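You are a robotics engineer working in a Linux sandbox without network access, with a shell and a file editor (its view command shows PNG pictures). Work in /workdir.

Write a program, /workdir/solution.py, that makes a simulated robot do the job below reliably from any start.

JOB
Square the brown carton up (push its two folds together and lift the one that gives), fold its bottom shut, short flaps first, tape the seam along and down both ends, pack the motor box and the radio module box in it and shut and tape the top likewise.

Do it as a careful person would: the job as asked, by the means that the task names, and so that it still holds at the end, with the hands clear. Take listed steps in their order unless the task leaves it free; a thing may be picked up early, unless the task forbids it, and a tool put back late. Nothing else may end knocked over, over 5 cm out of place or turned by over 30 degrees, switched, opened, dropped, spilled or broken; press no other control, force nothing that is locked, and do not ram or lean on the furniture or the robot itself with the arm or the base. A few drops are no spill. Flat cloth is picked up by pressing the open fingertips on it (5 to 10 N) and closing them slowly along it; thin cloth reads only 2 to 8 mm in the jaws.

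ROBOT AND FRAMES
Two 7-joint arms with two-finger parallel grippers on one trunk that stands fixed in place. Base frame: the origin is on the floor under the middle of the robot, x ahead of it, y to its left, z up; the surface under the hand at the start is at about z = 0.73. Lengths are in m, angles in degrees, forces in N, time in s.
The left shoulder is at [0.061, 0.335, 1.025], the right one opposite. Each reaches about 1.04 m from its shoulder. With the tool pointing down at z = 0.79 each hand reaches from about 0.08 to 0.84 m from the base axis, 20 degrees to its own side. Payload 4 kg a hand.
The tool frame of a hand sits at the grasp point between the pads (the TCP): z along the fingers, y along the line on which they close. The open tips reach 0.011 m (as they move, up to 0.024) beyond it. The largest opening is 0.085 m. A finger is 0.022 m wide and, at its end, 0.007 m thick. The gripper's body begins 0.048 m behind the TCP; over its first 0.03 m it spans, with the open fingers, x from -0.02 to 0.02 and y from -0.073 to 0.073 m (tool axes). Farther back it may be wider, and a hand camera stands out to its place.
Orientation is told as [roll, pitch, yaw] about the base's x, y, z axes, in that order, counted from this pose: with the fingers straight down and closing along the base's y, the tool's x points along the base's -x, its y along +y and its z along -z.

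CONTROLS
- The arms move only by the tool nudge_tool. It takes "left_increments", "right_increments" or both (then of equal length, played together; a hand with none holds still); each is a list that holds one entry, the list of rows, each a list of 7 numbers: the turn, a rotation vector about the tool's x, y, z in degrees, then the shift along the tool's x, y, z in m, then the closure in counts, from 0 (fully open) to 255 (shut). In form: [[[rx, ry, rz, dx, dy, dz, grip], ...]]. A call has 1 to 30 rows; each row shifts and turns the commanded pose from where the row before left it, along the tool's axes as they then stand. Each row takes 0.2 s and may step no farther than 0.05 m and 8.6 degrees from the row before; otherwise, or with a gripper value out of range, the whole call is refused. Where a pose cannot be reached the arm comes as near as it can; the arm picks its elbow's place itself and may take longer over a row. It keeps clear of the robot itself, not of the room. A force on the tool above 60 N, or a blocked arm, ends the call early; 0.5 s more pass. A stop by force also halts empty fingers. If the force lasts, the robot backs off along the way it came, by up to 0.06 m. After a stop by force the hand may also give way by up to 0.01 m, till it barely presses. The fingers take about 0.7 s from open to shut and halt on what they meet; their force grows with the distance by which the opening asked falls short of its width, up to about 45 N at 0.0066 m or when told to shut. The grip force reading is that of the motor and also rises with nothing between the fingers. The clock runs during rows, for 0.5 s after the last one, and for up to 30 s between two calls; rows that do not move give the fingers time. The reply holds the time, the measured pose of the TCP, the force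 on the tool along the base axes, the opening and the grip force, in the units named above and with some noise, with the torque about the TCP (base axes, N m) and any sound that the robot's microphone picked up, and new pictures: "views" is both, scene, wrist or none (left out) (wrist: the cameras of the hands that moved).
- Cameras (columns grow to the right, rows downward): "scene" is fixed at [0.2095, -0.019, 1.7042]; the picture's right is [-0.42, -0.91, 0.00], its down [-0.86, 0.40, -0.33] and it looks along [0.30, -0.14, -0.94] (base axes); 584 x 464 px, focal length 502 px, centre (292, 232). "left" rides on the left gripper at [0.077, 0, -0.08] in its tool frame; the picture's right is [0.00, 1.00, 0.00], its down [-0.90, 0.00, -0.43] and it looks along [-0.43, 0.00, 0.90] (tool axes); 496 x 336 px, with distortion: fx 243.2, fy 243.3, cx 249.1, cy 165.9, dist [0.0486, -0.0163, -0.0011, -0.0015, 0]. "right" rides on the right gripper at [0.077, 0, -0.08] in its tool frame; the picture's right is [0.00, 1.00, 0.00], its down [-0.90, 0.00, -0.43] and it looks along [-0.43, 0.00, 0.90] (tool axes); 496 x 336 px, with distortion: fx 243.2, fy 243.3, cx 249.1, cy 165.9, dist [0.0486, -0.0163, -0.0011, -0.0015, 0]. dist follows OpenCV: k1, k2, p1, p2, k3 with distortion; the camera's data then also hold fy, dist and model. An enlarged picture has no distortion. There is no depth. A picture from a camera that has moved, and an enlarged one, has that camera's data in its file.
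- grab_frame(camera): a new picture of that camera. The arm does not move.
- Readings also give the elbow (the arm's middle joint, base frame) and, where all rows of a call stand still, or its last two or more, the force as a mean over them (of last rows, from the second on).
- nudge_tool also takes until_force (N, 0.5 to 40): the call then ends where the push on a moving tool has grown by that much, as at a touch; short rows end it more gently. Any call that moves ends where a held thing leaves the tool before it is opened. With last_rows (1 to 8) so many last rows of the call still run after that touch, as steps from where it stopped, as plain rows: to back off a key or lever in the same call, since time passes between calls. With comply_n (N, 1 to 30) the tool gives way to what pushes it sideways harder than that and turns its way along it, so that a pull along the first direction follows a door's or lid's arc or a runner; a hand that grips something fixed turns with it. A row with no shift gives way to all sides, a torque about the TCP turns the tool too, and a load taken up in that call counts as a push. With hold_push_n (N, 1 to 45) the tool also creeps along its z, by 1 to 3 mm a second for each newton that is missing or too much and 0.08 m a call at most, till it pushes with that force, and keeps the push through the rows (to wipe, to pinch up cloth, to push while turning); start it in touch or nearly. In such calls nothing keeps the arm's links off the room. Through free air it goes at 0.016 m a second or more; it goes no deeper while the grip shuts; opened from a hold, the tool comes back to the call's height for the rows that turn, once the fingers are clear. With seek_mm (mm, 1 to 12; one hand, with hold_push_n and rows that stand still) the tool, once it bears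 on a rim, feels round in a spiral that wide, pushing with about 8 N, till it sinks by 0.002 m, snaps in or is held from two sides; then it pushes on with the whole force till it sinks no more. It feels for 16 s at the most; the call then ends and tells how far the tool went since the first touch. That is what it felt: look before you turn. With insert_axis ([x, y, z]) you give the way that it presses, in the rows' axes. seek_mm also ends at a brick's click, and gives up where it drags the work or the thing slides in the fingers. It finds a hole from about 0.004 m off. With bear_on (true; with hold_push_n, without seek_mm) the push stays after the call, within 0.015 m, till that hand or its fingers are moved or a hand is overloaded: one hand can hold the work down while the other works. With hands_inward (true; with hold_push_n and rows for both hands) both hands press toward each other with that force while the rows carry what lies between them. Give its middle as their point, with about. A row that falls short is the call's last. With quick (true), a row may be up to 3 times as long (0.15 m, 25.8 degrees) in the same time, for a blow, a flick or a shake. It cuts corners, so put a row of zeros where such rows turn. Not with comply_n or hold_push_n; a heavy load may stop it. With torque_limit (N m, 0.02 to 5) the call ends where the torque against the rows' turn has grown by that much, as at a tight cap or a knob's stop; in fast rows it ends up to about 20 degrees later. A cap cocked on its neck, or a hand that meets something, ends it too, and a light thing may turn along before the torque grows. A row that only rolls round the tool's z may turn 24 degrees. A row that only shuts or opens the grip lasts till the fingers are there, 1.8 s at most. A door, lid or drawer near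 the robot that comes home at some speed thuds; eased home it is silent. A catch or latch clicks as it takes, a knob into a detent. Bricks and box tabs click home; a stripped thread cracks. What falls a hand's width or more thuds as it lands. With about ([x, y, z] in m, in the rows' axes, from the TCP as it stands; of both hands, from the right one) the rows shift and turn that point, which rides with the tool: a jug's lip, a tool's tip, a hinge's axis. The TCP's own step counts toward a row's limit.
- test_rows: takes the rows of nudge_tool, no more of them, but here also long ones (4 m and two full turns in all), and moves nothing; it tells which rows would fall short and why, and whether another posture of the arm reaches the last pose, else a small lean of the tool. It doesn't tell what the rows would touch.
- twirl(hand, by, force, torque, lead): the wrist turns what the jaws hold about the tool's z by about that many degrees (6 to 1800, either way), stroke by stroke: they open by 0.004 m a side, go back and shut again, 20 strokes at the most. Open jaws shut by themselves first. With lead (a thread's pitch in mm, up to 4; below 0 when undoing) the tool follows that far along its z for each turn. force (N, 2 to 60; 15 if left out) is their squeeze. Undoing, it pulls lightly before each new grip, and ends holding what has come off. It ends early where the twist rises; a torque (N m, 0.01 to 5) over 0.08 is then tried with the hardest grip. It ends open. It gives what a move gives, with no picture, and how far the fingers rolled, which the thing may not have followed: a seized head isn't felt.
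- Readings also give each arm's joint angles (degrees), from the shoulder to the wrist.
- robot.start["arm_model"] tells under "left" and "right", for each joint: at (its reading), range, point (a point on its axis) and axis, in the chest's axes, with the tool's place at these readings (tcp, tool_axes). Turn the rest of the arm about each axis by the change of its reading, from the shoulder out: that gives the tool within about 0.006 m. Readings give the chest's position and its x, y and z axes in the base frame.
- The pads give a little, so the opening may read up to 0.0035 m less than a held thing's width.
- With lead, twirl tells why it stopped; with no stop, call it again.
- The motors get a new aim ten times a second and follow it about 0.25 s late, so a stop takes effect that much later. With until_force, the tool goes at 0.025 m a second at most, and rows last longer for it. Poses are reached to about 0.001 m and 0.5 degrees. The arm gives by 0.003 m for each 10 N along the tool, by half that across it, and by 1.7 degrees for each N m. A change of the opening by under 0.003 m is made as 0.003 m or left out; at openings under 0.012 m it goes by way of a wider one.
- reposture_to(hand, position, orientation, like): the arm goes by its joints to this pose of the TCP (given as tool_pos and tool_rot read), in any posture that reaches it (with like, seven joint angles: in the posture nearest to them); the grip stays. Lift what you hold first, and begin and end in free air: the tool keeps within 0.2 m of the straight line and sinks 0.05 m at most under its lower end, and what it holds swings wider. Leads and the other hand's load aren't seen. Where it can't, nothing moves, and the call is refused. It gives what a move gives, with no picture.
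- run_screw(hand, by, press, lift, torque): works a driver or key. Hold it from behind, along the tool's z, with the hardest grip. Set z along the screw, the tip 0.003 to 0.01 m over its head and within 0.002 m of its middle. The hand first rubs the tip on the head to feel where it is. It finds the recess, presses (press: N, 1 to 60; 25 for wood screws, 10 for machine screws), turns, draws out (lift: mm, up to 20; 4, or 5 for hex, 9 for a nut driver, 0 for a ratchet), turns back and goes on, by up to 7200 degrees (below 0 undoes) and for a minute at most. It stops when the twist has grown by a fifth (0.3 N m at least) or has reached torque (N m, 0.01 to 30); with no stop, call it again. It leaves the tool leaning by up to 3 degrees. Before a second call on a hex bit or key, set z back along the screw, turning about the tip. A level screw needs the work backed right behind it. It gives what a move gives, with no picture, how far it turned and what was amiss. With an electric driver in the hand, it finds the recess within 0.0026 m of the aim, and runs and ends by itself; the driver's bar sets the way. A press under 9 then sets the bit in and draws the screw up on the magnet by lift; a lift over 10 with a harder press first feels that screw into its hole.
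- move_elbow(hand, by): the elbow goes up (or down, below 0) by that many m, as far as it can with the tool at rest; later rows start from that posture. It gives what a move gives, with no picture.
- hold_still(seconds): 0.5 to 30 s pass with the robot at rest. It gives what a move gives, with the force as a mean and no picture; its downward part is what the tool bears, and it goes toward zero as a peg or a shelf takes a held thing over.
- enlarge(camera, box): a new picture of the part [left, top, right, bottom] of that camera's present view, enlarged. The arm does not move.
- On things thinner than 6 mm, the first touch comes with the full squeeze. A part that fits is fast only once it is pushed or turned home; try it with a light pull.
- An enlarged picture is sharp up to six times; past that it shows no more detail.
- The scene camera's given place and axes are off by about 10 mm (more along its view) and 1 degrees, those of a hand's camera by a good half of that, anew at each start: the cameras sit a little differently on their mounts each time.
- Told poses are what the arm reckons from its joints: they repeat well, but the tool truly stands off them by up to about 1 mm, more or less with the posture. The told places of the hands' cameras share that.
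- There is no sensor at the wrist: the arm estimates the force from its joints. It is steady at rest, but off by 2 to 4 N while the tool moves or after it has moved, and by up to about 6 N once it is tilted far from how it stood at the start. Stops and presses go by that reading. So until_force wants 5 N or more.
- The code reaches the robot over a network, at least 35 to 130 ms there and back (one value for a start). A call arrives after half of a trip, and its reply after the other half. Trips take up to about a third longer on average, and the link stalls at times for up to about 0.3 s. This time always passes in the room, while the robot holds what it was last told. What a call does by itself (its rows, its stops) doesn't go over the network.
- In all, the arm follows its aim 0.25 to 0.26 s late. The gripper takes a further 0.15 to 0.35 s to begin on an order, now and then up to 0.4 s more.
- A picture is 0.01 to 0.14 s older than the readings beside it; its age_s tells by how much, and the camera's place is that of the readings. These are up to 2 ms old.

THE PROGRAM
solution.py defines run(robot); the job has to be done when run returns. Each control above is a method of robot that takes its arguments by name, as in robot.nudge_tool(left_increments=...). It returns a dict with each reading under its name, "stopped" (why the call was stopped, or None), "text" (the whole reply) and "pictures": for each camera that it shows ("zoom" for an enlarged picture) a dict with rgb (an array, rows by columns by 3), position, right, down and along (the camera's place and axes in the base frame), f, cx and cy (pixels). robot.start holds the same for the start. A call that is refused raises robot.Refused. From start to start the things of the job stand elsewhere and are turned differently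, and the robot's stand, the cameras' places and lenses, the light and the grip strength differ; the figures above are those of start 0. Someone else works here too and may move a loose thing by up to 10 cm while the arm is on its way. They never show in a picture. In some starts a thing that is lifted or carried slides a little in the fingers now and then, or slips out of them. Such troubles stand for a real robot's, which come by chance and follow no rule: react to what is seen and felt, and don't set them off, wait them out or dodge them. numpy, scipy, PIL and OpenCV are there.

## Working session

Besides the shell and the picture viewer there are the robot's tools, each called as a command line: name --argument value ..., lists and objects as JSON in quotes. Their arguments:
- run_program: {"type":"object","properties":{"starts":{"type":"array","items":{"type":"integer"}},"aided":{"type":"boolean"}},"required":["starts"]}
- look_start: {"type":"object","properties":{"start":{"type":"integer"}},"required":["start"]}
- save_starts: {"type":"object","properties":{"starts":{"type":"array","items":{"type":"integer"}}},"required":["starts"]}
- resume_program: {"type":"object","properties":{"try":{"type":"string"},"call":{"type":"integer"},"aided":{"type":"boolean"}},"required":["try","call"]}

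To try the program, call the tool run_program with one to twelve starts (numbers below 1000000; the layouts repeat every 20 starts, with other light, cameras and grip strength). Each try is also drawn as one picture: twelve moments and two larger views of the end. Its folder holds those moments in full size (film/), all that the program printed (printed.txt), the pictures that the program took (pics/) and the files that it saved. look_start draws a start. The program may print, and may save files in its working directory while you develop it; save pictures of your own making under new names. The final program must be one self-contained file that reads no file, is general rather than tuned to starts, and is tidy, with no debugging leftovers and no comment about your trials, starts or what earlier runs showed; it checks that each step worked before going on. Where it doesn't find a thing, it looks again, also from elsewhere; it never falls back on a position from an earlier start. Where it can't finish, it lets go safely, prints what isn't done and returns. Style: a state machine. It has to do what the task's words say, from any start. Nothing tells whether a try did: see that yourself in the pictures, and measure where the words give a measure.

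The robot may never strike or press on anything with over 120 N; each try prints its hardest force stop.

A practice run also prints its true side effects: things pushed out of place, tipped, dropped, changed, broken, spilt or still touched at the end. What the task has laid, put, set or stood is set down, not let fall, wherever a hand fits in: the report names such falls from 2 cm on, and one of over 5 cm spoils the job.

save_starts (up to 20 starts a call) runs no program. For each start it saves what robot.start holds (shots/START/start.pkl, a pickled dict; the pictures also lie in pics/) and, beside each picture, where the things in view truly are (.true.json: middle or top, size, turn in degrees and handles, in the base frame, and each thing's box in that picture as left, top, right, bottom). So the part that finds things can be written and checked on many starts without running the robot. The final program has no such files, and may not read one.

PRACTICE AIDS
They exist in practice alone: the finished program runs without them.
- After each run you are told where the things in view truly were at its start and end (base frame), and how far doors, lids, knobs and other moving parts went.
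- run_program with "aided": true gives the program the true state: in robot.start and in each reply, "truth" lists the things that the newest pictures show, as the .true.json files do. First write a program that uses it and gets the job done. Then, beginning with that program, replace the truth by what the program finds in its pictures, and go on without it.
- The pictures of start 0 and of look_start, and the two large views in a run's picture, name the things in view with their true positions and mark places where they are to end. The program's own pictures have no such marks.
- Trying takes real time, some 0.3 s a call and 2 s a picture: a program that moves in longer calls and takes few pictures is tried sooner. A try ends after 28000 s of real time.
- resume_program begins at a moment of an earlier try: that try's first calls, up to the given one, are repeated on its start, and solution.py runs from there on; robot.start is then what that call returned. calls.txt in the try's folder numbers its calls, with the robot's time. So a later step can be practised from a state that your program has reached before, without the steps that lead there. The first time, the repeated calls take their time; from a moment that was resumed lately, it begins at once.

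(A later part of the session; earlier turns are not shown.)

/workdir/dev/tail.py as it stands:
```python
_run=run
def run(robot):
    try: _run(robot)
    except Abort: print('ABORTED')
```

View /workdir/view/m.png

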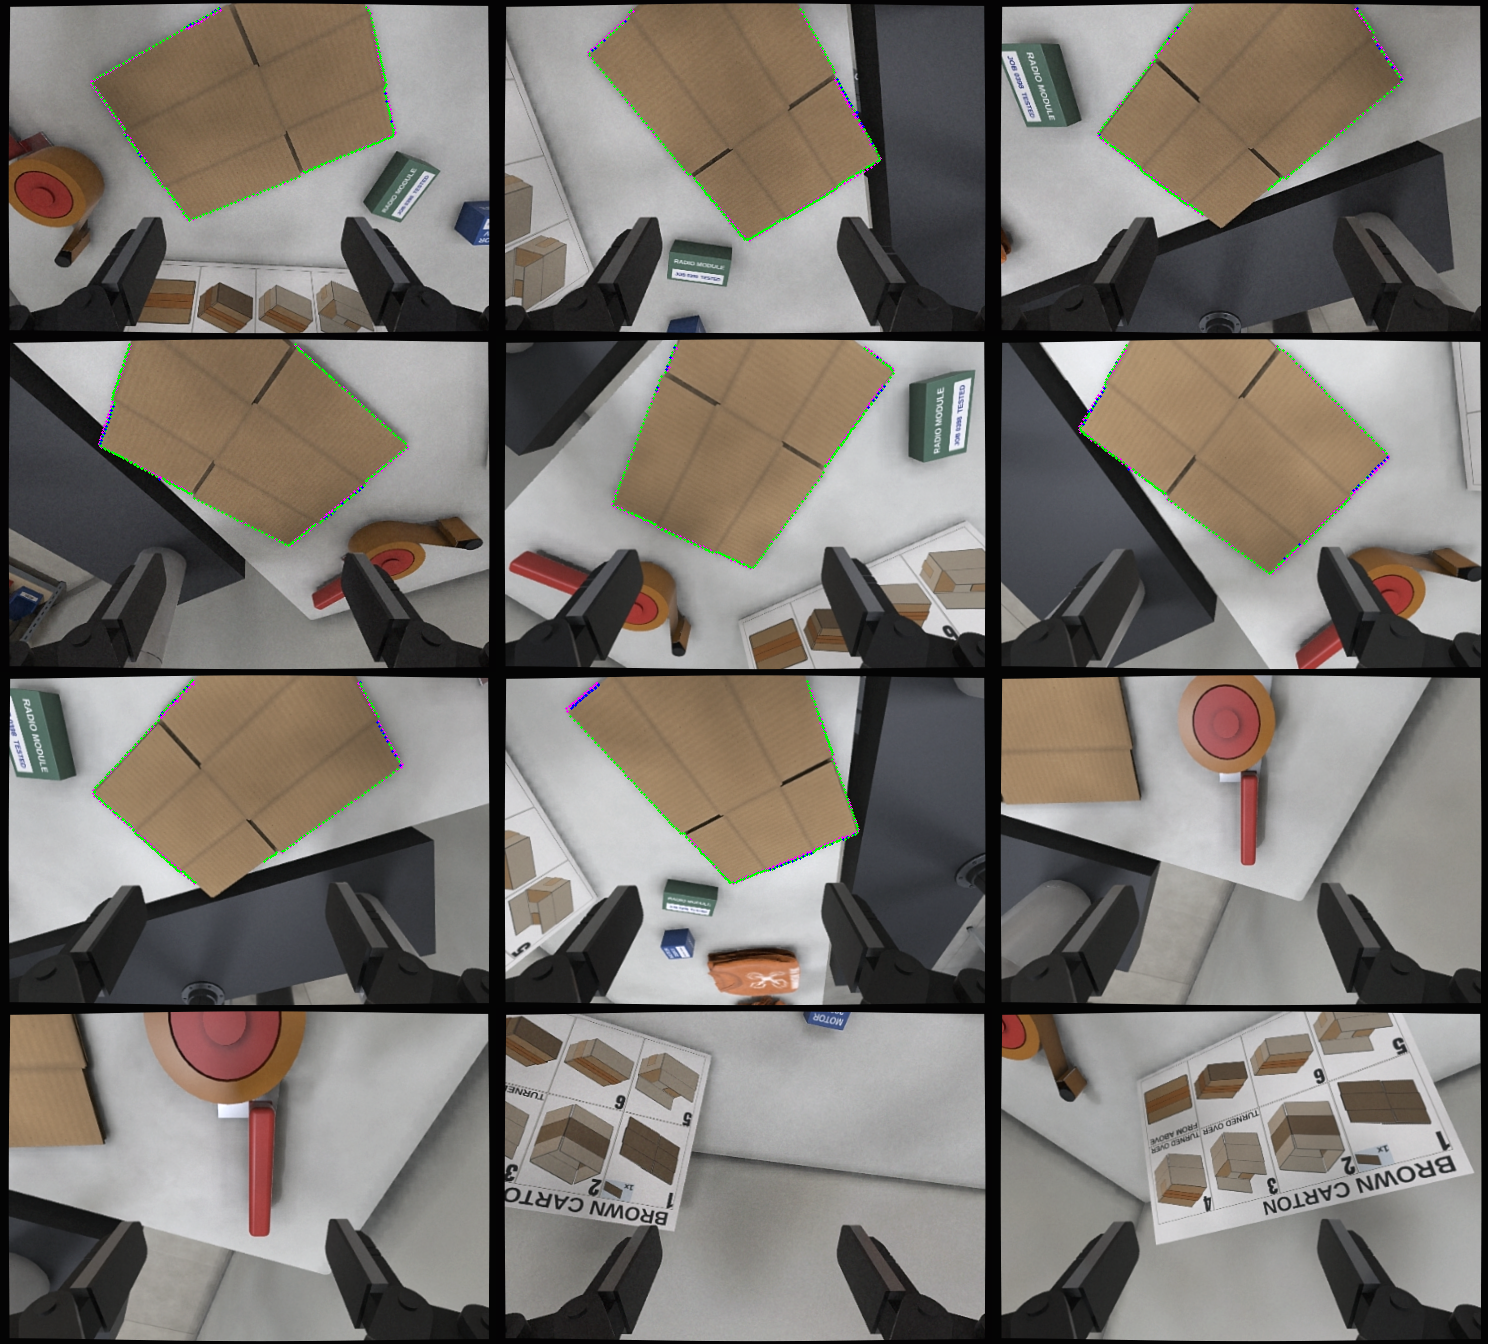

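run_program --starts '[7,8,10,12]' --aided true

```text
start 7: the program ran to its end; ended at 73 s after 57 calls; force stops 0; side effects: none; picture: runs/045_start7/film.png
truly, at the start (base frame, m): brown carton middle [0.328, -0.105, 0.732], turned -97.0 degrees; motor box middle [0.464, 0.113, 0.75], turned 70.0 degrees; brown carton inside top [0.286, -0.1, 0.803], turned -97.0 degrees; radio module box middle [0.311, 0.097, 0.746], turned -174.0 degrees; carton leaflet middle [0.645, -0.132, 0.863], turned -89.0 degrees; brown carton back top flap middle [0.395, -0.254, 0.741], turned to 0.0 degrees (shut 90.0, open 0.0); brown carton front top flap middle [0.411, -0.115, 0.732], turned to 0.0 degrees (shut 90.0, open 0.0); brown carton back wall middle [0.311, -0.244, 0.741], turned to 178.0 degrees (shut 90.0, open 0.0); brown carton left top flap middle [0.411, -0.085, 0.738], turned to 0.0 degrees (shut 90.0, open 0.0); folded orange t-shirt middle [0.39, 0.418, 0.761], turned -89.0 degrees; folded orange t-shirt middle [0.393, 0.422, 0.74], turned -91.0 degrees; brown carton left wall middle [0.332, -0.075, 0.738], turned to 2.0 degrees (shut 90.0, open 0.0); red tape gun middle [0.518, -0.494, 0.759], turned -7.0 degrees; brown carton back bottom flap middle [0.228, -0.234, 0.741], turned to 0.0 degrees (shut 90.0, open 0.0); brown carton front bottom flap middle [0.245, -0.095, 0.732], turned to 0.0 degrees (shut 90.0, open 0.0); brown carton left bottom flap middle [0.252, -0.066, 0.738], turned to 0.0 degrees (shut 90.0, open 0.0)
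truly, at the end (base frame, m): brown carton middle [0.328, -0.105, 0.732], turned -97.0 degrees; motor box middle [0.464, 0.113, 0.75], turned 70.0 degrees; brown carton inside top [0.286, -0.1, 0.803], turned -97.0 degrees; radio module box middle [0.311, 0.097, 0.746], turned -174.0 degrees; brown carton left bottom flap middle [0.252, -0.066, 0.738], turned to 0.0 degrees (shut 90.0, open 0.0); brown carton left wall middle [0.332, -0.075, 0.738], turned to 2.0 degrees (shut 90.0, open 0.0); brown carton front bottom flap middle [0.245, -0.095, 0.732], turned to 0.0 degrees (shut 90.0, open 0.0); brown carton left top flap middle [0.411, -0.085, 0.738], turned to 0.0 degrees (shut 90.0, open 0.0); brown carton front top flap middle [0.411, -0.115, 0.732], turned to 0.0 degrees (shut 90.0, open 0.0); folded orange t-shirt middle [0.39, 0.418, 0.761], turned -89.0 degrees; brown carton back wall middle [0.311, -0.244, 0.741], turned to 178.0 degrees (shut 90.0, open 0.0); brown carton back bottom flap middle [0.228, -0.234, 0.741], turned to 0.0 degrees (shut 90.0, open 0.0); brown carton back top flap middle [0.395, -0.254, 0.741], turned to 0.0 degrees (shut 90.0, open 0.0); red tape gun middle [0.518, -0.494, 0.759], turned -7.0 degrees; carton leaflet middle [0.645, -0.132, 0.863], turned -89.0 degrees; brown carton right top flap middle [0.387, -0.284, 0.734], turned to -0.0 degrees (shut 90.0, open 0.0)
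truly, parts that move: brown carton back top flap turns from 90 (shut) to 0 (open) degrees: 0 at the start, 0 to 0 on the way, 0 at the end; brown carton front top flap turns from 90 (shut) to 0 (open) degrees: 0 at the start, 0 to 0 on the way, 0 at the end; brown carton back wall turns from 90 (shut) to 0 (open) degrees: 178 at the start, 178 to 178 on the way, 178 at the end; brown carton left top flap turns from 90 (shut) to 0 (open) degrees: 0 at the start, 0 to 0 on the way, 0 at the end; brown carton left wall turns from 90 (shut) to 0 (open) degrees: 2 at the start, 2 to 2 on the way, 2 at the end; brown carton back bottom flap turns from 90 (shut) to 0 (open) degrees: 0 at the start, 0 to 0 on the way, 0 at the end; brown carton front bottom flap turns from 90 (shut) to 0 (open) degrees: 0 at the start, 0 to 0 on the way, 0 at the end; brown carton left bottom flap turns from 90 (shut) to 0 (open) degrees: 0 at the start, 0 to 0 on the way, 0 at the end
survey [[-15, 4, -30, 94, 3, 80, 128], [-66, 13, -67, 91, 14, 82, 116]]
survey [[12, 23, -41, 75, 16, 85, 118], [-30, 21, -71, 87, 22, 85, 109]]
cal [[44, 43, -39, 62, 26, 82, 103], [-93, 11, -76, 93, 10, 84, 135]]
cal [[42, 32, -24, 77, 9, 66, 36], [-93, 11, -76, 93, 10, 84, 135]]
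cal [[61, 37, -3, 65, 2, 77, -41], [-93, 11, -76, 93, 10, 84, 135]]
cal [[56, 31, 10, 77, -19, 68, -98], [-93, 11, -76, 93, 10, 84, 135]]
cal [[0, 1, 27, 95, 0, 83, 148], [-98, -10, -117, 113, -9, 62, 137]]
cal [[0, 1, 27, 95, 0, 83, 148], [-87, 4, -108, 121, -1, 55, 51]]
cal [[0, 1, 27, 95, 0, 83, 148], [-84, -12, -101, 114, -13, 63, -19]]
cal [[0, 1, 27, 95, 0, 83, 148], [-94, -17, -82, 120, -32, 68, -61]]
gun [[0, 1, 27, 95, 0, 83, 148], [-166, -30, -121, 87, -26, 77, 41]]
gun [[0, 1, 27, 95, 0, 83, 148], [-168, -35, -125, 102, -33, 59, 49]]
leaf [[40, 27, 0, 60, 17, 77, 128], [-139, -21, -147, 72, 3, 71, 138]]
leaf [[32, 18, 2, 73, 14, 70, 137], [-132, -28, -146, 62, 2, 78, 130]]
motor box [[58, 36, 46, 99, -30, 57, -69], [-157, -5, -121, 93, -4, 84, 156]]
radio module box [[68, 20, 32, 120, -15, 43, -31], [-157, -5, -121, 93, -4, 84, 156]]

start 8: the program ran to its end; ended at 82 s after 57 calls; force stops 0; side effects: none; picture: runs/045_start8/film.png
truly, at the start (base frame, m): brown carton middle [0.369, -0.286, 0.732], turned -56.0 degrees; motor box middle [0.313, -0.011, 0.75], turned 163.0 degrees; brown carton inside top [0.334, -0.309, 0.803], turned -56.0 degrees; radio module box middle [0.475, 0.04, 0.746], turned 114.0 degrees; red tape gun middle [0.519, -0.647, 0.759], turned -4.0 degrees; brown carton back bottom flap middle [0.378, -0.449, 0.741], turned to 0.0 degrees (shut 90.0, open 0.0); brown carton back wall middle [0.447, -0.402, 0.741], turned to 178.0 degrees (shut 90.0, open 0.0); brown carton back top flap middle [0.517, -0.355, 0.741], turned to 0.0 degrees (shut 90.0, open 0.0); brown carton left top flap middle [0.418, -0.216, 0.738], turned to 0.0 degrees (shut 90.0, open 0.0); brown carton front top flap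 middle [0.438, -0.239, 0.732], turned to 0.0 degrees (shut 90.0, open 0.0); carton leaflet middle [0.729, -0.195, 0.863], turned -93.0 degrees; brown carton left wall middle [0.352, -0.261, 0.738], turned to 2.0 degrees (shut 90.0, open 0.0); brown carton front bottom flap middle [0.299, -0.333, 0.732], turned to 0.0 degrees (shut 90.0, open 0.0); brown carton left bottom flap middle [0.286, -0.306, 0.738], turned to 0.0 degrees (shut 90.0, open 0.0)
truly, at the end (base frame, m): brown carton middle [0.369, -0.286, 0.732], turned -56.0 degrees; motor box middle [0.313, -0.011, 0.75], turned 163.0 degrees; brown carton inside top [0.334, -0.309, 0.803], turned -56.0 degrees; radio module box middle [0.475, 0.04, 0.746], turned 114.0 degrees; folded orange t-shirt middle [0.44, 0.268, 0.761], turned -89.0 degrees; folded orange t-shirt middle [0.443, 0.272, 0.74], turned -91.0 degrees; brown carton left top flap middle [0.418, -0.216, 0.738], turned to 0.0 degrees (shut 90.0, open 0.0); brown carton front top flap middle [0.438, -0.239, 0.732], turned to 0.0 degrees (shut 90.0, open 0.0); carton leaflet middle [0.729, -0.195, 0.863], turned -93.0 degrees; brown carton left wall middle [0.352, -0.261, 0.738], turned to 2.0 degrees (shut 90.0, open 0.0); brown carton back bottom flap middle [0.378, -0.449, 0.741], turned to 0.0 degrees (shut 90.0, open 0.0); brown carton back wall middle [0.447, -0.402, 0.741], turned to 178.0 degrees (shut 90.0, open 0.0); brown carton front bottom flap middle [0.299, -0.333, 0.732], turned to 0.0 degrees (shut 90.0, open 0.0); brown carton left bottom flap middle [0.286, -0.306, 0.738], turned to 0.0 degrees (shut 90.0, open 0.0); brown carton back top flap middle [0.517, -0.355, 0.741], turned to 0.0 degrees (shut 90.0, open 0.0); red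 tape gun middle [0.519, -0.647, 0.759], turned -4.0 degrees
truly, parts that move: brown carton back bottom flap turns from 90 (shut) to 0 (open) degrees: 0 at the start, 0 to 0 on the way, 0 at the end; brown carton back wall turns from 90 (shut) to 0 (open) degrees: 178 at the start, 178 to 178 on the way, 178 at the end; brown carton back top flap turns from 90 (shut) to 0 (open) degrees: 0 at the start, 0 to 0 on the way, 0 at the end; brown carton left top flap turns from 90 (shut) to 0 (open) degrees: 0 at the start, 0 to 0 on the way, 0 at the end; brown carton front top flap turns from 90 (shut) to 0 (open) degrees: 0 at the start, 0 to 0 on the way, 0 at the end; brown carton left wall turns from 90 (shut) to 0 (open) degrees: 2 at the start, 2 to 2 on the way, 2 at the end; brown carton front bottom flap turns from 90 (shut) to 0 (open) degrees: 0 at the start, 0 to 0 on the way, 0 at the end; brown carton left bottom flap turns from 90 (shut) to 0 (open) degrees: 0 at the start, 0 to 0 on the way, 0 at the end
survey [[25, 3, 14, 95, 0, 80, 131], [-17, 5, -5, 92, 2, 80, 130]]
survey [[41, 18, 5, 76, 0, 84, 133], [2, 10, -21, 88, 5, 81, 127]]
cal [[61, 58, 0, 28, 0, 93, 121], [-25, 1, 2, 94, 0, 83, 147]]
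cal [[60, 57, 9, 27, -13, 90, 46], [-25, 1, 2, 94, 0, 83, 147]]
cal [[67, 58, 21, 28, -17, 94, -34], [-25, 1, 2, 94, 0, 83, 147]]
cal [[59, 59, 26, 28, -35, 92, -105], [-25, 1, 2, 94, 0, 83, 147]]
cal [[2, 1, 31, 95, 0, 83, 148], [-10, 10, -8, 107, 1, 62, 119]]
cal [[2, 1, 31, 95, 0, 83, 148], [-11, 3, 1, 116, -6, 55, 54]]
cal [[2, 1, 31, 95, 0, 83, 148], [1, 9, 4, 109, 0, 62, -38]]
cal [[2, 1, 31, 95, 0, 83, 148], [-6, 5, 17, 116, -17, 57, -88]]
gun [[2, 1, 31, 95, 0, 83, 148], [-33, 31, 5, 71, -2, 76, 35]]
gun [[2, 1, 31, 95, 0, 83, 148], [-35, 34, 5, 87, -3, 58, 36]]
leaf [[41, 27, 2, 60, 16, 77, 128], [1, 22, -32, 72, 31, 78, 116]]
leaf [[31, 18, 1, 73, 14, 70, 137], [15, 29, -31, 61, 36, 86, 106]]
motor box [[69, 27, 22, 105, -13, 49, -22], [-37, 2, -10, 94, 0, 83, 147]]
radio module box [[41, 35, 10, 88, -7, 56, 37], [-37, 2, -10, 94, 0, 83, 147]]

start 10: the program ran to its end; ended at 78 s after 56 calls; force stops 0; side effects: none; picture: runs/045_start10/film.png
truly, at the start (base frame, m): brown carton middle [0.633, -0.095, 0.732], turned -99.0 degrees; motor box middle [0.379, -0.077, 0.75], turned 176.0 degrees; brown carton inside top [0.591, -0.088, 0.803], turned -99.0 degrees; radio module box middle [0.586, 0.094, 0.746], turned -52.0 degrees; folded orange t-shirt middle [0.49, 0.318, 0.761], turned -89.0 degrees; brown carton right bottom flap middle [0.527, -0.25, 0.734], turned to -0.0 degrees (shut 90.0, open 0.0); brown carton back bottom flap middle [0.528, -0.219, 0.741], turned to 0.0 degrees (shut 90.0, open 0.0); folded orange t-shirt middle [0.493, 0.322, 0.74], turned -91.0 degrees; brown carton back wall middle [0.61, -0.233, 0.741], turned to 178.0 degrees (shut 90.0, open 0.0); brown carton back top flap middle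 [0.693, -0.246, 0.741], turned to 0.0 degrees (shut 90.0, open 0.0); brown carton left bottom flap middle [0.559, -0.052, 0.738], turned to 0.0 degrees (shut 90.0, open 0.0); red tape gun middle [0.596, -0.58, 0.759], turned 27.0 degrees; brown carton front bottom flap middle [0.55, -0.081, 0.732], turned to 0.0 degrees (shut 90.0, open 0.0); brown carton left wall middle [0.638, -0.065, 0.738], turned to 2.0 degrees (shut 90.0, open 0.0); brown carton front top flap middle [0.716, -0.108, 0.732], turned to 0.0 degrees (shut 90.0, open 0.0); carton leaflet middle [0.867, -0.202, 0.863], turned -91.0 degrees
truly, at the end (base frame, m): brown carton middle [0.633, -0.095, 0.732], turned -99.0 degrees; motor box middle [0.379, -0.077, 0.75], turned 176.0 degrees; brown carton inside top [0.591, -0.088, 0.803], turned -99.0 degrees; radio module box middle [0.586, 0.094, 0.746], turned -52.0 degrees; brown carton left bottom flap middle [0.559, -0.052, 0.738], turned to 0.0 degrees (shut 90.0, open 0.0); brown carton left wall middle [0.638, -0.065, 0.738], turned to 2.0 degrees (shut 90.0, open 0.0); brown carton front bottom flap middle [0.55, -0.081, 0.732], turned to 0.0 degrees (shut 90.0, open 0.0); brown carton left top flap middle [0.717, -0.078, 0.738], turned to 0.0 degrees (shut 90.0, open 0.0); folded orange t-shirt middle [0.49, 0.318, 0.761], turned -89.0 degrees; brown carton front top flap middle [0.716, -0.108, 0.732], turned to 0.0 degrees (shut 90.0, open 0.0); folded orange t-shirt middle [0.493, 0.322, 0.74], turned -91.0 degrees; brown carton back bottom flap middle [0.528, -0.219, 0.741], turned to 0.0 degrees (shut 90.0, open 0.0); brown carton back wall middle [0.61, -0.233, 0.741], turned to 178.0 degrees (shut 90.0, open 0.0); brown carton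 right bottom flap middle [0.527, -0.25, 0.734], turned to -0.0 degrees (shut 90.0, open 0.0); brown carton back top flap middle [0.693, -0.246, 0.741], turned to 0.0 degrees (shut 90.0, open 0.0); brown carton right wall middle [0.606, -0.263, 0.734], turned to 2.0 degrees (shut 90.0, open 0.0)
truly, parts that move: brown carton right bottom flap turns from 90 (shut) to 0 (open) degrees: -0 at the start, -0 to -0 on the way, -0 at the end; brown carton back bottom flap turns from 90 (shut) to 0 (open) degrees: 0 at the start, 0 to 0 on the way, 0 at the end; brown carton back wall turns from 90 (shut) to 0 (open) degrees: 178 at the start, 178 to 178 on the way, 178 at the end; brown carton back top flap turns from 90 (shut) to 0 (open) degrees: 0 at the start, 0 to 0 on the way, 0 at the end; brown carton left bottom flap turns from 90 (shut) to 0 (open) degrees: 0 at the start, 0 to 0 on the way, 0 at the end; brown carton front bottom flap turns from 90 (shut) to 0 (open) degrees: 0 at the start, 0 to 0 on the way, 0 at the end; brown carton left wall turns from 90 (shut) to 0 (open) degrees: 2 at the start, 2 to 2 on the way, 2 at the end; brown carton front top flap turns from 90 (shut) to 0 (open) degrees: 0 at the start, 0 to 0 on the way, 0 at the end
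survey [[-15, 4, -30, 94, 4, 80, 128], [-64, 12, -63, 91, 13, 82, 118]]
survey [[12, 23, -40, 75, 16, 86, 118], [-29, 20, -69, 87, 21, 84, 110]]
cal [[34, 60, -30, 28, 26, 94, 113], [-87, 8, -68, 93, 7, 84, 139]]
cal [[32, 58, -21, 27, 14, 90, 38], [-87, 8, -68, 93, 7, 84, 139]]
cal [[39, 58, -7, 29, 6, 92, -41], [-87, 8, -68, 93, 7, 84, 139]]
cal [[32, 57, -1, 29, -10, 88, -111], [-87, 8, -67, 93, 7, 84, 139]]
cal [[-83, 7, -62, 93, 6, 83, 140], [-3, 49, -51, 56, 37, 88, 100]]
cal [[-83, 6, -62, 93, 6, 83, 140], [-9, 38, -38, 72, 20, 70, 29]]
cal [[-83, 6, -62, 93, 6, 83, 140], [8, 41, -17, 59, 11, 80, -46]]
cal [[-83, 6, -62, 93, 6, 83, 140], [3, 34, -2, 73, -11, 68, -104]]
gun [[-83, 6, -62, 93, 6, 83, 140], [-40, 40, -27, 60, 17, 82, 44]]
gun [[-83, 6, -62, 93, 6, 83, 140], [-43, 43, -25, 75, 19, 65, 43]]
leaf [[14, 36, -56, 59, 51, 89, 110], [-10, 27, -55, 72, 44, 83, 107]]
leaf [[-4, 29, -62, 72, 46, 82, 116], [7, 33, -51, 61, 48, 91, 100]]
motor box [[37, 39, -23, 85, 17, 58, -61], [-72, 4, -48, 93, 3, 83, 144]]
radio module box [[6, 49, -35, 70, 28, 68, 9], [-72, 4, -48, 93, 3, 83, 144]]

start 12: the program ran to its end; ended at 75 s after 56 calls; force stops 0; side effects: none; picture: runs/045_start12/film.png
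truly, at the start (base frame, m): brown carton middle [0.489, -0.116, 0.732], turned 15.0 degrees; motor box middle [0.571, 0.103, 0.75], turned -5.0 degrees; brown carton inside top [0.5, -0.157, 0.803], turned 15.0 degrees; radio module box middle [0.498, 0.212, 0.746], turned 140.0 degrees; brown carton left bottom flap middle [0.48, -0.201, 0.738], turned to 0.0 degrees (shut 90.0, open 0.0); brown carton left wall middle [0.46, -0.124, 0.738], turned to 2.0 degrees (shut 90.0, open 0.0); folded orange t-shirt middle [0.49, 0.418, 0.761], turned -89.0 degrees; brown carton front bottom flap middle [0.511, -0.197, 0.732], turned to 0.0 degrees (shut 90.0, open 0.0); brown carton left top flap middle [0.44, -0.046, 0.738], turned to 0.0 degrees (shut 90.0, open 0.0); brown carton back top flap middle [0.603, 0.001, 0.741], turned to 0.0 degrees (shut 90.0, open 0.0); folded orange t-shirt middle [0.493, 0.422, 0.74], turned -91.0 degrees; brown carton front top flap middle [0.468, -0.035, 0.732], turned to 0.0 degrees (shut 90.0, open 0.0); brown carton right top flap middle [0.633, 0.004, 0.734], turned to -0.0 degrees (shut 90.0, open 0.0); red tape gun middle [0.529, -0.369, 0.759], turned 16.0 degrees; brown carton back bottom flap middle [0.646, -0.162, 0.741], turned to 0.0 degrees (shut 90.0, open 0.0); brown carton back wall middle [0.625, -0.081, 0.741], turned to 178.0 degrees (shut 90.0, open 0.0)
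truly, at the end (base frame, m): motor box middle [0.571, 0.103, 0.75], turned -5.0 degrees; brown carton inside top [0.5, -0.157, 0.803], turned 15.0 degrees; radio module box middle [0.498, 0.212, 0.746], turned 140.0 degrees; folded orange t-shirt middle [0.49, 0.418, 0.761], turned -89.0 degrees; folded orange t-shirt middle [0.493, 0.422, 0.74], turned -91.0 degrees; brown carton back top flap middle [0.603, 0.001, 0.741], turned to 0.0 degrees (shut 90.0, open 0.0); brown carton right top flap middle [0.633, 0.004, 0.734], turned to -0.0 degrees (shut 90.0, open 0.0); brown carton front top flap middle [0.468, -0.035, 0.732], turned to 0.0 degrees (shut 90.0, open 0.0); brown carton left top flap middle [0.44, -0.046, 0.738], turned to 0.0 degrees (shut 90.0, open 0.0); brown carton back wall middle [0.625, -0.081, 0.741], turned to 178.0 degrees (shut 90.0, open 0.0); brown carton left wall middle [0.46, -0.124, 0.738], turned to 2.0 degrees (shut 90.0, open 0.0); red tape gun middle [0.529, -0.369, 0.759], turned 16.0 degrees; brown carton back bottom flap middle [0.646, -0.162, 0.741], turned to 0.0 degrees (shut 90.0, open 0.0); brown carton front bottom flap middle [0.511, -0.197, 0.732], turned to 0.0 degrees (shut 90.0, open 0.0); brown carton left bottom flap middle [0.48, -0.201, 0.738], turned to 0.0 degrees (shut 90.0, open 0.0); carton leaflet middle [0.858, -0.04, 0.863], turned -85.0 degrees
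truly, parts that move: brown carton left bottom flap turns from 90 (shut) to 0 (open) degrees: 0 at the start, 0 to 0 on the way, 0 at the end; brown carton left wall turns from 90 (shut) to 0 (open) degrees: 2 at the start, 2 to 2 on the way, 2 at the end; brown carton front bottom flap turns from 90 (shut) to 0 (open) degrees: 0 at the start, 0 to 0 on the way, 0 at the end; brown carton left top flap turns from 90 (shut) to 0 (open) degrees: 0 at the start, 0 to 0 on the way, 0 at the end; brown carton back top flap turns from 90 (shut) to 0 (open) degrees: 0 at the start, 0 to 0 on the way, 0 at the end; brown carton front top flap turns from 90 (shut) to 0 (open) degrees: 0 at the start, 0 to 0 on the way, 0 at the end; brown carton right top flap turns from 90 (shut) to 0 (open) degrees: -0 at the start, -0 to -0 on the way, -0 at the end; brown carton back bottom flap turns from 90 (shut) to 0 (open) degrees: 0 at the start, 0 to 0 on the way, 0 at the end
survey [[-41, 9, -62, 93, 10, 81, 121], [-48, 8, -40, 92, 7, 80, 125]]
survey [[2, 29, -61, 74, 27, 89, 109], [-22, 15, -55, 87, 14, 82, 117]]
cal [[30, 60, -46, 28, 39, 98, 109], [-58, 3, -33, 93, 2, 83, 145]]
cal [[21, 48, -39, 53, 24, 79, 29], [-58, 3, -33, 93, 2, 83, 145]]
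cal [[35, 54, -21, 34, 16, 93, -45], [-58, 3, -33, 93, 2, 83, 145]]
cal [[25, 45, -12, 54, -3, 76, -112], [-58, 3, -33, 93, 2, 83, 145]]
cal [[-88, 7, -67, 93, 6, 83, 139], [4, 42, -42, 66, 27, 80, 102]]
cal [[-88, 7, -67, 93, 6, 83, 139], [3, 30, -26, 81, 10, 65, 36]]
cal [[-88, 7, -67, 93, 6, 83, 139], [21, 34, -6, 69, 3, 75, -42]]
cal [[-88, 7, -67, 93, 6, 83, 139], [18, 29, 8, 81, -18, 66, -98]]
gun [[-88, 7, -67, 93, 6, 83, 139], [-12, 19, -7, 90, 2, 69, 20]]
gun [[-88, 7, -67, 93, 6, 83, 139], [-13, 24, -7, 105, 3, 49, 20]]
leaf [[14, 36, -57, 59, 52, 90, 110], [0, 23, -36, 71, 34, 79, 114]]
leaf [[-4, 30, -63, 72, 47, 82, 115], [14, 29, -34, 61, 38, 86, 105]]
motor box [[11, 44, -24, 75, 18, 63, -32], [-42, 2, -15, 94, 0, 83, 146]]
radio module box [[-8, 35, -35, 98, 24, 54, 2], [-42, 2, -15, 94, 0, 83, 146]]
```

```bash
cd /workdir; ls; ls src dev; wc -l src/*.py dev/*.py; cat mk.sh; cat last.sh; cat b.sh
```

```text
__pycache__
b.sh
dev
last.sh
mk.sh
mont.py
pics
runs
shots
solution.py
src
start0
tools.py
view
dev:
c2.py
c3.py
cart.py
col.py
collect.py
e1.py
e10.py
e11.py
e12.py
e13.py
e14.py
e15.py
e16.py
e17.py
e2.py
e3.py
e4.py
e5.py
e6.py
e7.py
e8.py
e9.py
gun.py
layouts.py
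lib.py
load.py
off.py
st.py
t1.py
tail.py

src:
a_head.py
b_arms.py
c_vision.py
d_models.py
  110 src/a_head.py
  194 src/b_arms.py
  201 src/c_vision.py
   65 src/d_models.py
   83 dev/c2.py
   61 dev/c3.py
   43 dev/cart.py
    3 dev/col.py
   32 dev/collect.py
   13 dev/e1.py
   11 dev/e10.py
   21 dev/e11.py
   16 dev/e12.py
   16 dev/e13.py
   10 dev/e14.py
    7 dev/e15.py
    6 dev/e16.py
   14 dev/e17.py
   28 dev/e2.py
   12 dev/e3.py
   20 dev/e4.py
   30 dev/e5.py
   22 dev/e6.py
   22 dev/e7.py
   15 dev/e8.py
   17 dev/e9.py
   20 dev/gun.py
   34 dev/layouts.py
  185 dev/lib.py
   25 dev/load.py
   10 dev/off.py
    9 dev/st.py
   14 dev/t1.py
    4 dev/tail.py
 1373 total
#!/bin/bash
cd /workdir; cat src/*.py "$@" > solution.py; python3 -m py_compile solution.py
#!/bin/bash
ls -d /workdir/runs/* | tail -1
#!/bin/bash
cd /workdir; cat dev/lib.py "$@" dev/tail.py > solution.py; python3 -m py_compile solution.py
```

```bash
cd /workdir; cat src/a_head.py src/b_arms.py
```

```text
"""Erect a carton, tape its bottom, pack two boxes in it and tape its top.

The job is a state machine (class Job). Each state looks at what it will handle, acts,
checks the outcome and names the next state. Things are located by fitting simple solids to
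their outlines in the pictures of the hand cameras. Lengths are in m, angles in degrees.
"""
import math
import re
from enum import Enum, auto
from typing import NamedTuple

import cv2
import numpy as np
from scipy.optimize import least_squares
from scipy.spatial.transform import Rotation

X, Y, Z = np.eye(3)
SIDE = {"left": 1, "right": -1}
TABLE = 0.73


class Setback(Exception):
    """A step went wrong in a way that another try may mend."""


class Slipped(Setback):
    """A carried thing has left the fingers."""


# ------------------------------------------------------------------------------- geometry

def vec(*values):
    return np.array(values, float)


def unit(v):
    return v / np.linalg.norm(v)


def sind(angle):
    return np.sin(np.radians(angle))


def cosd(angle):
    return np.cos(np.radians(angle))


def wrap(angle, period=360):
    return (angle + period / 2) % period - period / 2


def heading(angle):
    return vec(cosd(angle), sind(angle), 0)


def bearing(v):
    return math.degrees(math.atan2(v[1], v[0]))


def at_height(point, z):
    return vec(point[0], point[1], z)


def spin(axis, angle):
    return Rotation.from_rotvec(unit(axis) * angle, degrees=True).as_matrix()


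def frame(z, x):
    """Axes with this z, and with their x as near to the given one as can be."""
    z = unit(z)
    x = unit(x - z * (x @ z))
    return np.column_stack([x, np.cross(z, x), z])


def turn_between(start, end):
    """The rotation vector, in the axes of start, that turns them into end."""
    return Rotation.from_matrix(start.T @ end).as_rotvec(degrees=True)


def turned(axes, rotation_vector):
    return axes @ Rotation.from_rotvec(rotation_vector, degrees=True).as_matrix()


class Place(NamedTuple):
    """A point with level axes: e points along the yaw, n to the left of it."""
    centre: np.ndarray
    yaw: float

    @property
    def e(self):
        return heading(self.yaw)

    @property
    def n(self):
        return heading(self.yaw + 90)

    def at(self, along, across, up=0.0):
        return self.centre + along * self.e + across * self.n + up * Z

    def local(self, points):
        return (points - self.centre) @ spin(Z, self.yaw)

    def level(self, z):
        return Place(at_height(self.centre, z), self.yaw)

    def near(self, other, distance, angle):
        return (np.linalg.norm((self.centre - other.centre)[:2]) < distance
                and abs(wrap(self.yaw - other.yaw)) < angle)


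# ----------------------------------------------------------------------------------- arms

OPEN, SHUT = 0.0853, 0.0
UPPER_ARM, FOREARM, HAND = 0.4207, 0.3145, 0.3095
NEAREST_WRIST, FARTHEST_WRIST = 0.27, 0.715
TOOL_AT_REST = np.diag([-1.0, 1.0, -1.0])
CAMERA_IN_TOOL = vec(0.077, 0, -0.08)


class Pose(NamedTuple):
    """The grasp point of a hand, the tool's axes and the opening of the jaws."""
    point: np.ndarray
    axes: np.ndarray
    width: float

    @property
    def wrist(self):
        return self.point - HAND * self.axes[:, 2]

    def shifted(self, shift):
        return self._replace(point=self.point + shift)

    def level(self, z):
        return self._replace(point=at_height(self.point, z))

    def opened(self, width):
        return self._replace(width=width)


def fingertip(width):
    """How far the fingertips reach beyond the grasp point at this opening."""
    return math.sqrt(0.057 ** 2 - (width / 2 - 0.006) ** 2) - 0.0327


def leaning(out, lean=0.0):
    """Fingers down, with the camera on the side out and the wrist leaning that way."""
    return frame(-Z * cosd(lean) - out * sind(lean), out)


def touching(point, normal, axes, width):
    """The pose whose fingertips just touch a surface at this point."""
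    stand_off = 0.011 * abs(axes[:, 0] @ normal) + (width / 2 + 0.007) * abs(axes[:, 1] @ normal)
    return Pose(point + stand_off * normal - fingertip(width) * axes[:, 2], axes, width)


def viewing(target, out, slant, distance):
    """The pose whose camera sees the target, clear of the fingers, from the side out."""
    axes = leaning(out, slant - 12)
    eye = target + distance * (out * sind(slant) + Z * cosd(slant))
    return Pose(eye - axes @ CAMERA_IN_TOOL, axes, OPEN)


def both(poses_of):
    return {hand: poses_of(hand) for hand in SIDE}


class Arms:
    """Turns poses into rows, follows the robot's replies and plans moves through free air."""

    def __init__(self, robot):
        self.robot = robot
        self.reading = robot.start
        self.shoulder = both(lambda hand: vec(*robot.start["chest position"])
                             + robot.start["arm_model"][hand]["point"][1])
        self.aim = both(self.measured)
        self.carrying = set()
        self.heard = []

    def measured(self, hand):
        turn = Rotation.from_euler("xyz", self.reading[hand + "_tool_rot"], degrees=True)
        return Pose(vec(*self.reading[hand + "_tool_pos"]), turn.as_matrix() @ TOOL_AT_REST,
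                    self.reading[hand + "_grip_width"])

    def force(self, hand):
        return vec(*self.reading[hand + "_ft_force"])

    def lag(self, hand):
        """How far the hand stands off its aim."""
        return self.measured(hand).point - self.aim[hand].point

    def reach(self, hand, pose):
        return np.linalg.norm(pose.wrist - self.shoulder[hand])

    def within_reach(self, hand, pose):
        """The pose, moved toward or away from the shoulder as far as the arm needs."""
        reach = self.reach(hand, pose)
        excess = reach - np.clip(reach, NEAREST_WRIST, FARTHEST_WRIST)
        return pose.shifted(excess * unit(self.shoulder[hand] - pose.wrist))

    def move(self, paths, step=0.04, turn=8.0, rest=0, touch=None):
        """Take each hand through its poses, in step; tell whether a touch ended the move."""
        rows = self._rows({hand: path if isinstance(path, list) else [path]
                           for hand, path in paths.items()}, step, turn)
        rows += rows[-1:] * rest
        limits = {"until_force": touch} if touch else {}
        for _ in range(len(rows) + 10):
            self._play(rows[:30], limits)
            stop, aims = self.reading["stopped"], dict(self.aim)
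            shortfall = re.search(r"short by ([\d.]+) m and ([\d.]+) degrees", self.reading["text"])
            if not stop and not shortfall:
                rows = rows[30:]
                if not rows:
                    return False
                continue
            self.aim = both(lambda hand: self.measured(hand).opened(aims[hand].width))
            if not stop:
                if float(shortfall[1]) > 0.004 or float(shortfall[2]) > 2:
                    raise Setback("an arm could not follow its path")
                rows = rows[29:] or rows[-1:]
                if len(rows) == 1:
                    return False
            elif "held thing left" in stop:
                if any(hand + " hand" in stop for hand in self.carrying):
                    raise Slipped("a thing slipped out of the fingers")
                rows = rows[int(re.search(r"row (\d+)", stop)[1]) - 1:]
            elif touch:
                return True
            else:
                raise Setback("an arm was stopped: " + stop)
            rows = self._rows(both(lambda hand: [row.get(hand, aims[hand]) for row in rows]),
                              1.02 * step, 1.02 * turn)
        raise Setback("a move was interrupted again and again")

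    def grip(self, hand, width):
        self.move({hand: self.aim[hand].opened(width)}, rest=3)
        return self.measured(hand).width

    def travel(self, goals):
        """Go straight to each goal, rolling the tool the way round that the wrist allows."""
        paths = {hand: self._way(hand, self.within_reach(hand, goal)) for hand, goal in goals.items()}
        self.move(paths)

    def _rows(self, paths, step, turn):
        rows, last = [], {hand: self.aim[hand] for hand in paths}
        for index in range(max(map(len, paths.values()))):
            goal = {hand: path[min(index, len(path) - 1)] for hand, path in paths.items()}
            shifts = {hand: goal[hand].point - last[hand].point for hand in paths}
            turns = {hand: turn_between(last[hand].axes, goal[hand].axes) for hand in paths}
            count = math.ceil(max(0.5, *(np.linalg.norm(shifts[hand]) / step for hand in paths),
                                  *(np.linalg.norm(turns[hand]) / turn for hand in paths)))
            for share in np.arange(1, count + 1) / count:
                rows.append({hand: Pose(last[hand].point + share * shifts[hand],
                                        turned(last[hand].axes, share * turns[hand]),
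                                        goal[hand].width) for hand in paths})
            last = goal
        return rows

    def _play(self, rows, limits):
        increments, aim = {hand: [] for hand in rows[0]}, dict(self.aim)
        for row in rows:
            for hand, pose in row.items():
                last, aim[hand] = aim[hand], pose
                increments[hand].append(turn_between(last.axes, pose.axes).tolist()
                                        + ((pose.point - last.point) @ last.axes).tolist()
                                        + [int(np.clip(round(255 * (1 - pose.width / OPEN)), 0, 255))])
        self.reading = self.robot.nudge_tool(
            **{hand + "_increments": [steps] for hand, steps in increments.items()}, **limits)
        self.aim = aim
        for sounds in re.findall(r"^heard: (.*)", self.reading["text"], re.M):
            self.heard += sounds.split(", ")

    def _posture(self, hand, pose):
        """The joint angles for a pose with the elbow up, counted as for the left arm."""
        wrist = self.within_reach(hand, pose).wrist - self.shoulder[hand]
        reach = np.linalg.norm(wrist)
        along = (UPPER_ARM ** 2 - FOREARM ** 2 + reach ** 2) / (2 * reach)
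        line = frame(wrist, Z + 0.25 * SIDE[hand] * Y)
        elbow = along * line[:, 2] + math.sqrt(UPPER_ARM ** 2 - along ** 2) * line[:, 0]
        upper, fore = frame(elbow, wrist), frame(wrist - elbow, -elbow)
        tool = pose.axes @ np.diag([-1.0, -1.0, 1.0])
        first, last = (Rotation.from_matrix(turn).as_euler("ZYZ", degrees=True)
                       for turn in (upper, fore.T @ tool))
        return vec(-first[0], first[1], first[2], np.linalg.norm(turn_between(upper, fore)), *last)

    def _way(self, hand, goal, count=24):
        start = self.aim[hand]
        axis = np.cross(start.axes[:, 2], goal.axes[:, 2]) + 1e-9 * X
        swing = math.degrees(math.acos(np.clip(start.axes[:, 2] @ goal.axes[:, 2], -1, 1)))
        roll = turn_between(spin(axis, swing) @ start.axes, goal.axes)[2]

        def poses(total_roll, number):
            return [self.within_reach(hand, Pose(
                start.point + share * (goal.point - start.point),
                spin(axis, share * swing) @ start.axes @ spin(Z, share * total_roll), goal.width))
                for share in np.linspace(0, 1, number + 1)]

        rolls = np.unwrap([self._posture(hand, pose)[6] for pose in poses(roll, count)], period=360)
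        now = SIDE[hand] * self.reading[hand + "_joint angles"][6]
        end = now + wrap(rolls[0] - now) / 2 + rolls[-1] - rolls[0]
        roll -= 360 * round(end / 360)
        distance = np.linalg.norm(goal.point - start.point)
        return poses(roll, math.ceil(max(1, math.hypot(roll, swing) / 7.9, distance / 0.039)))[1:]
```

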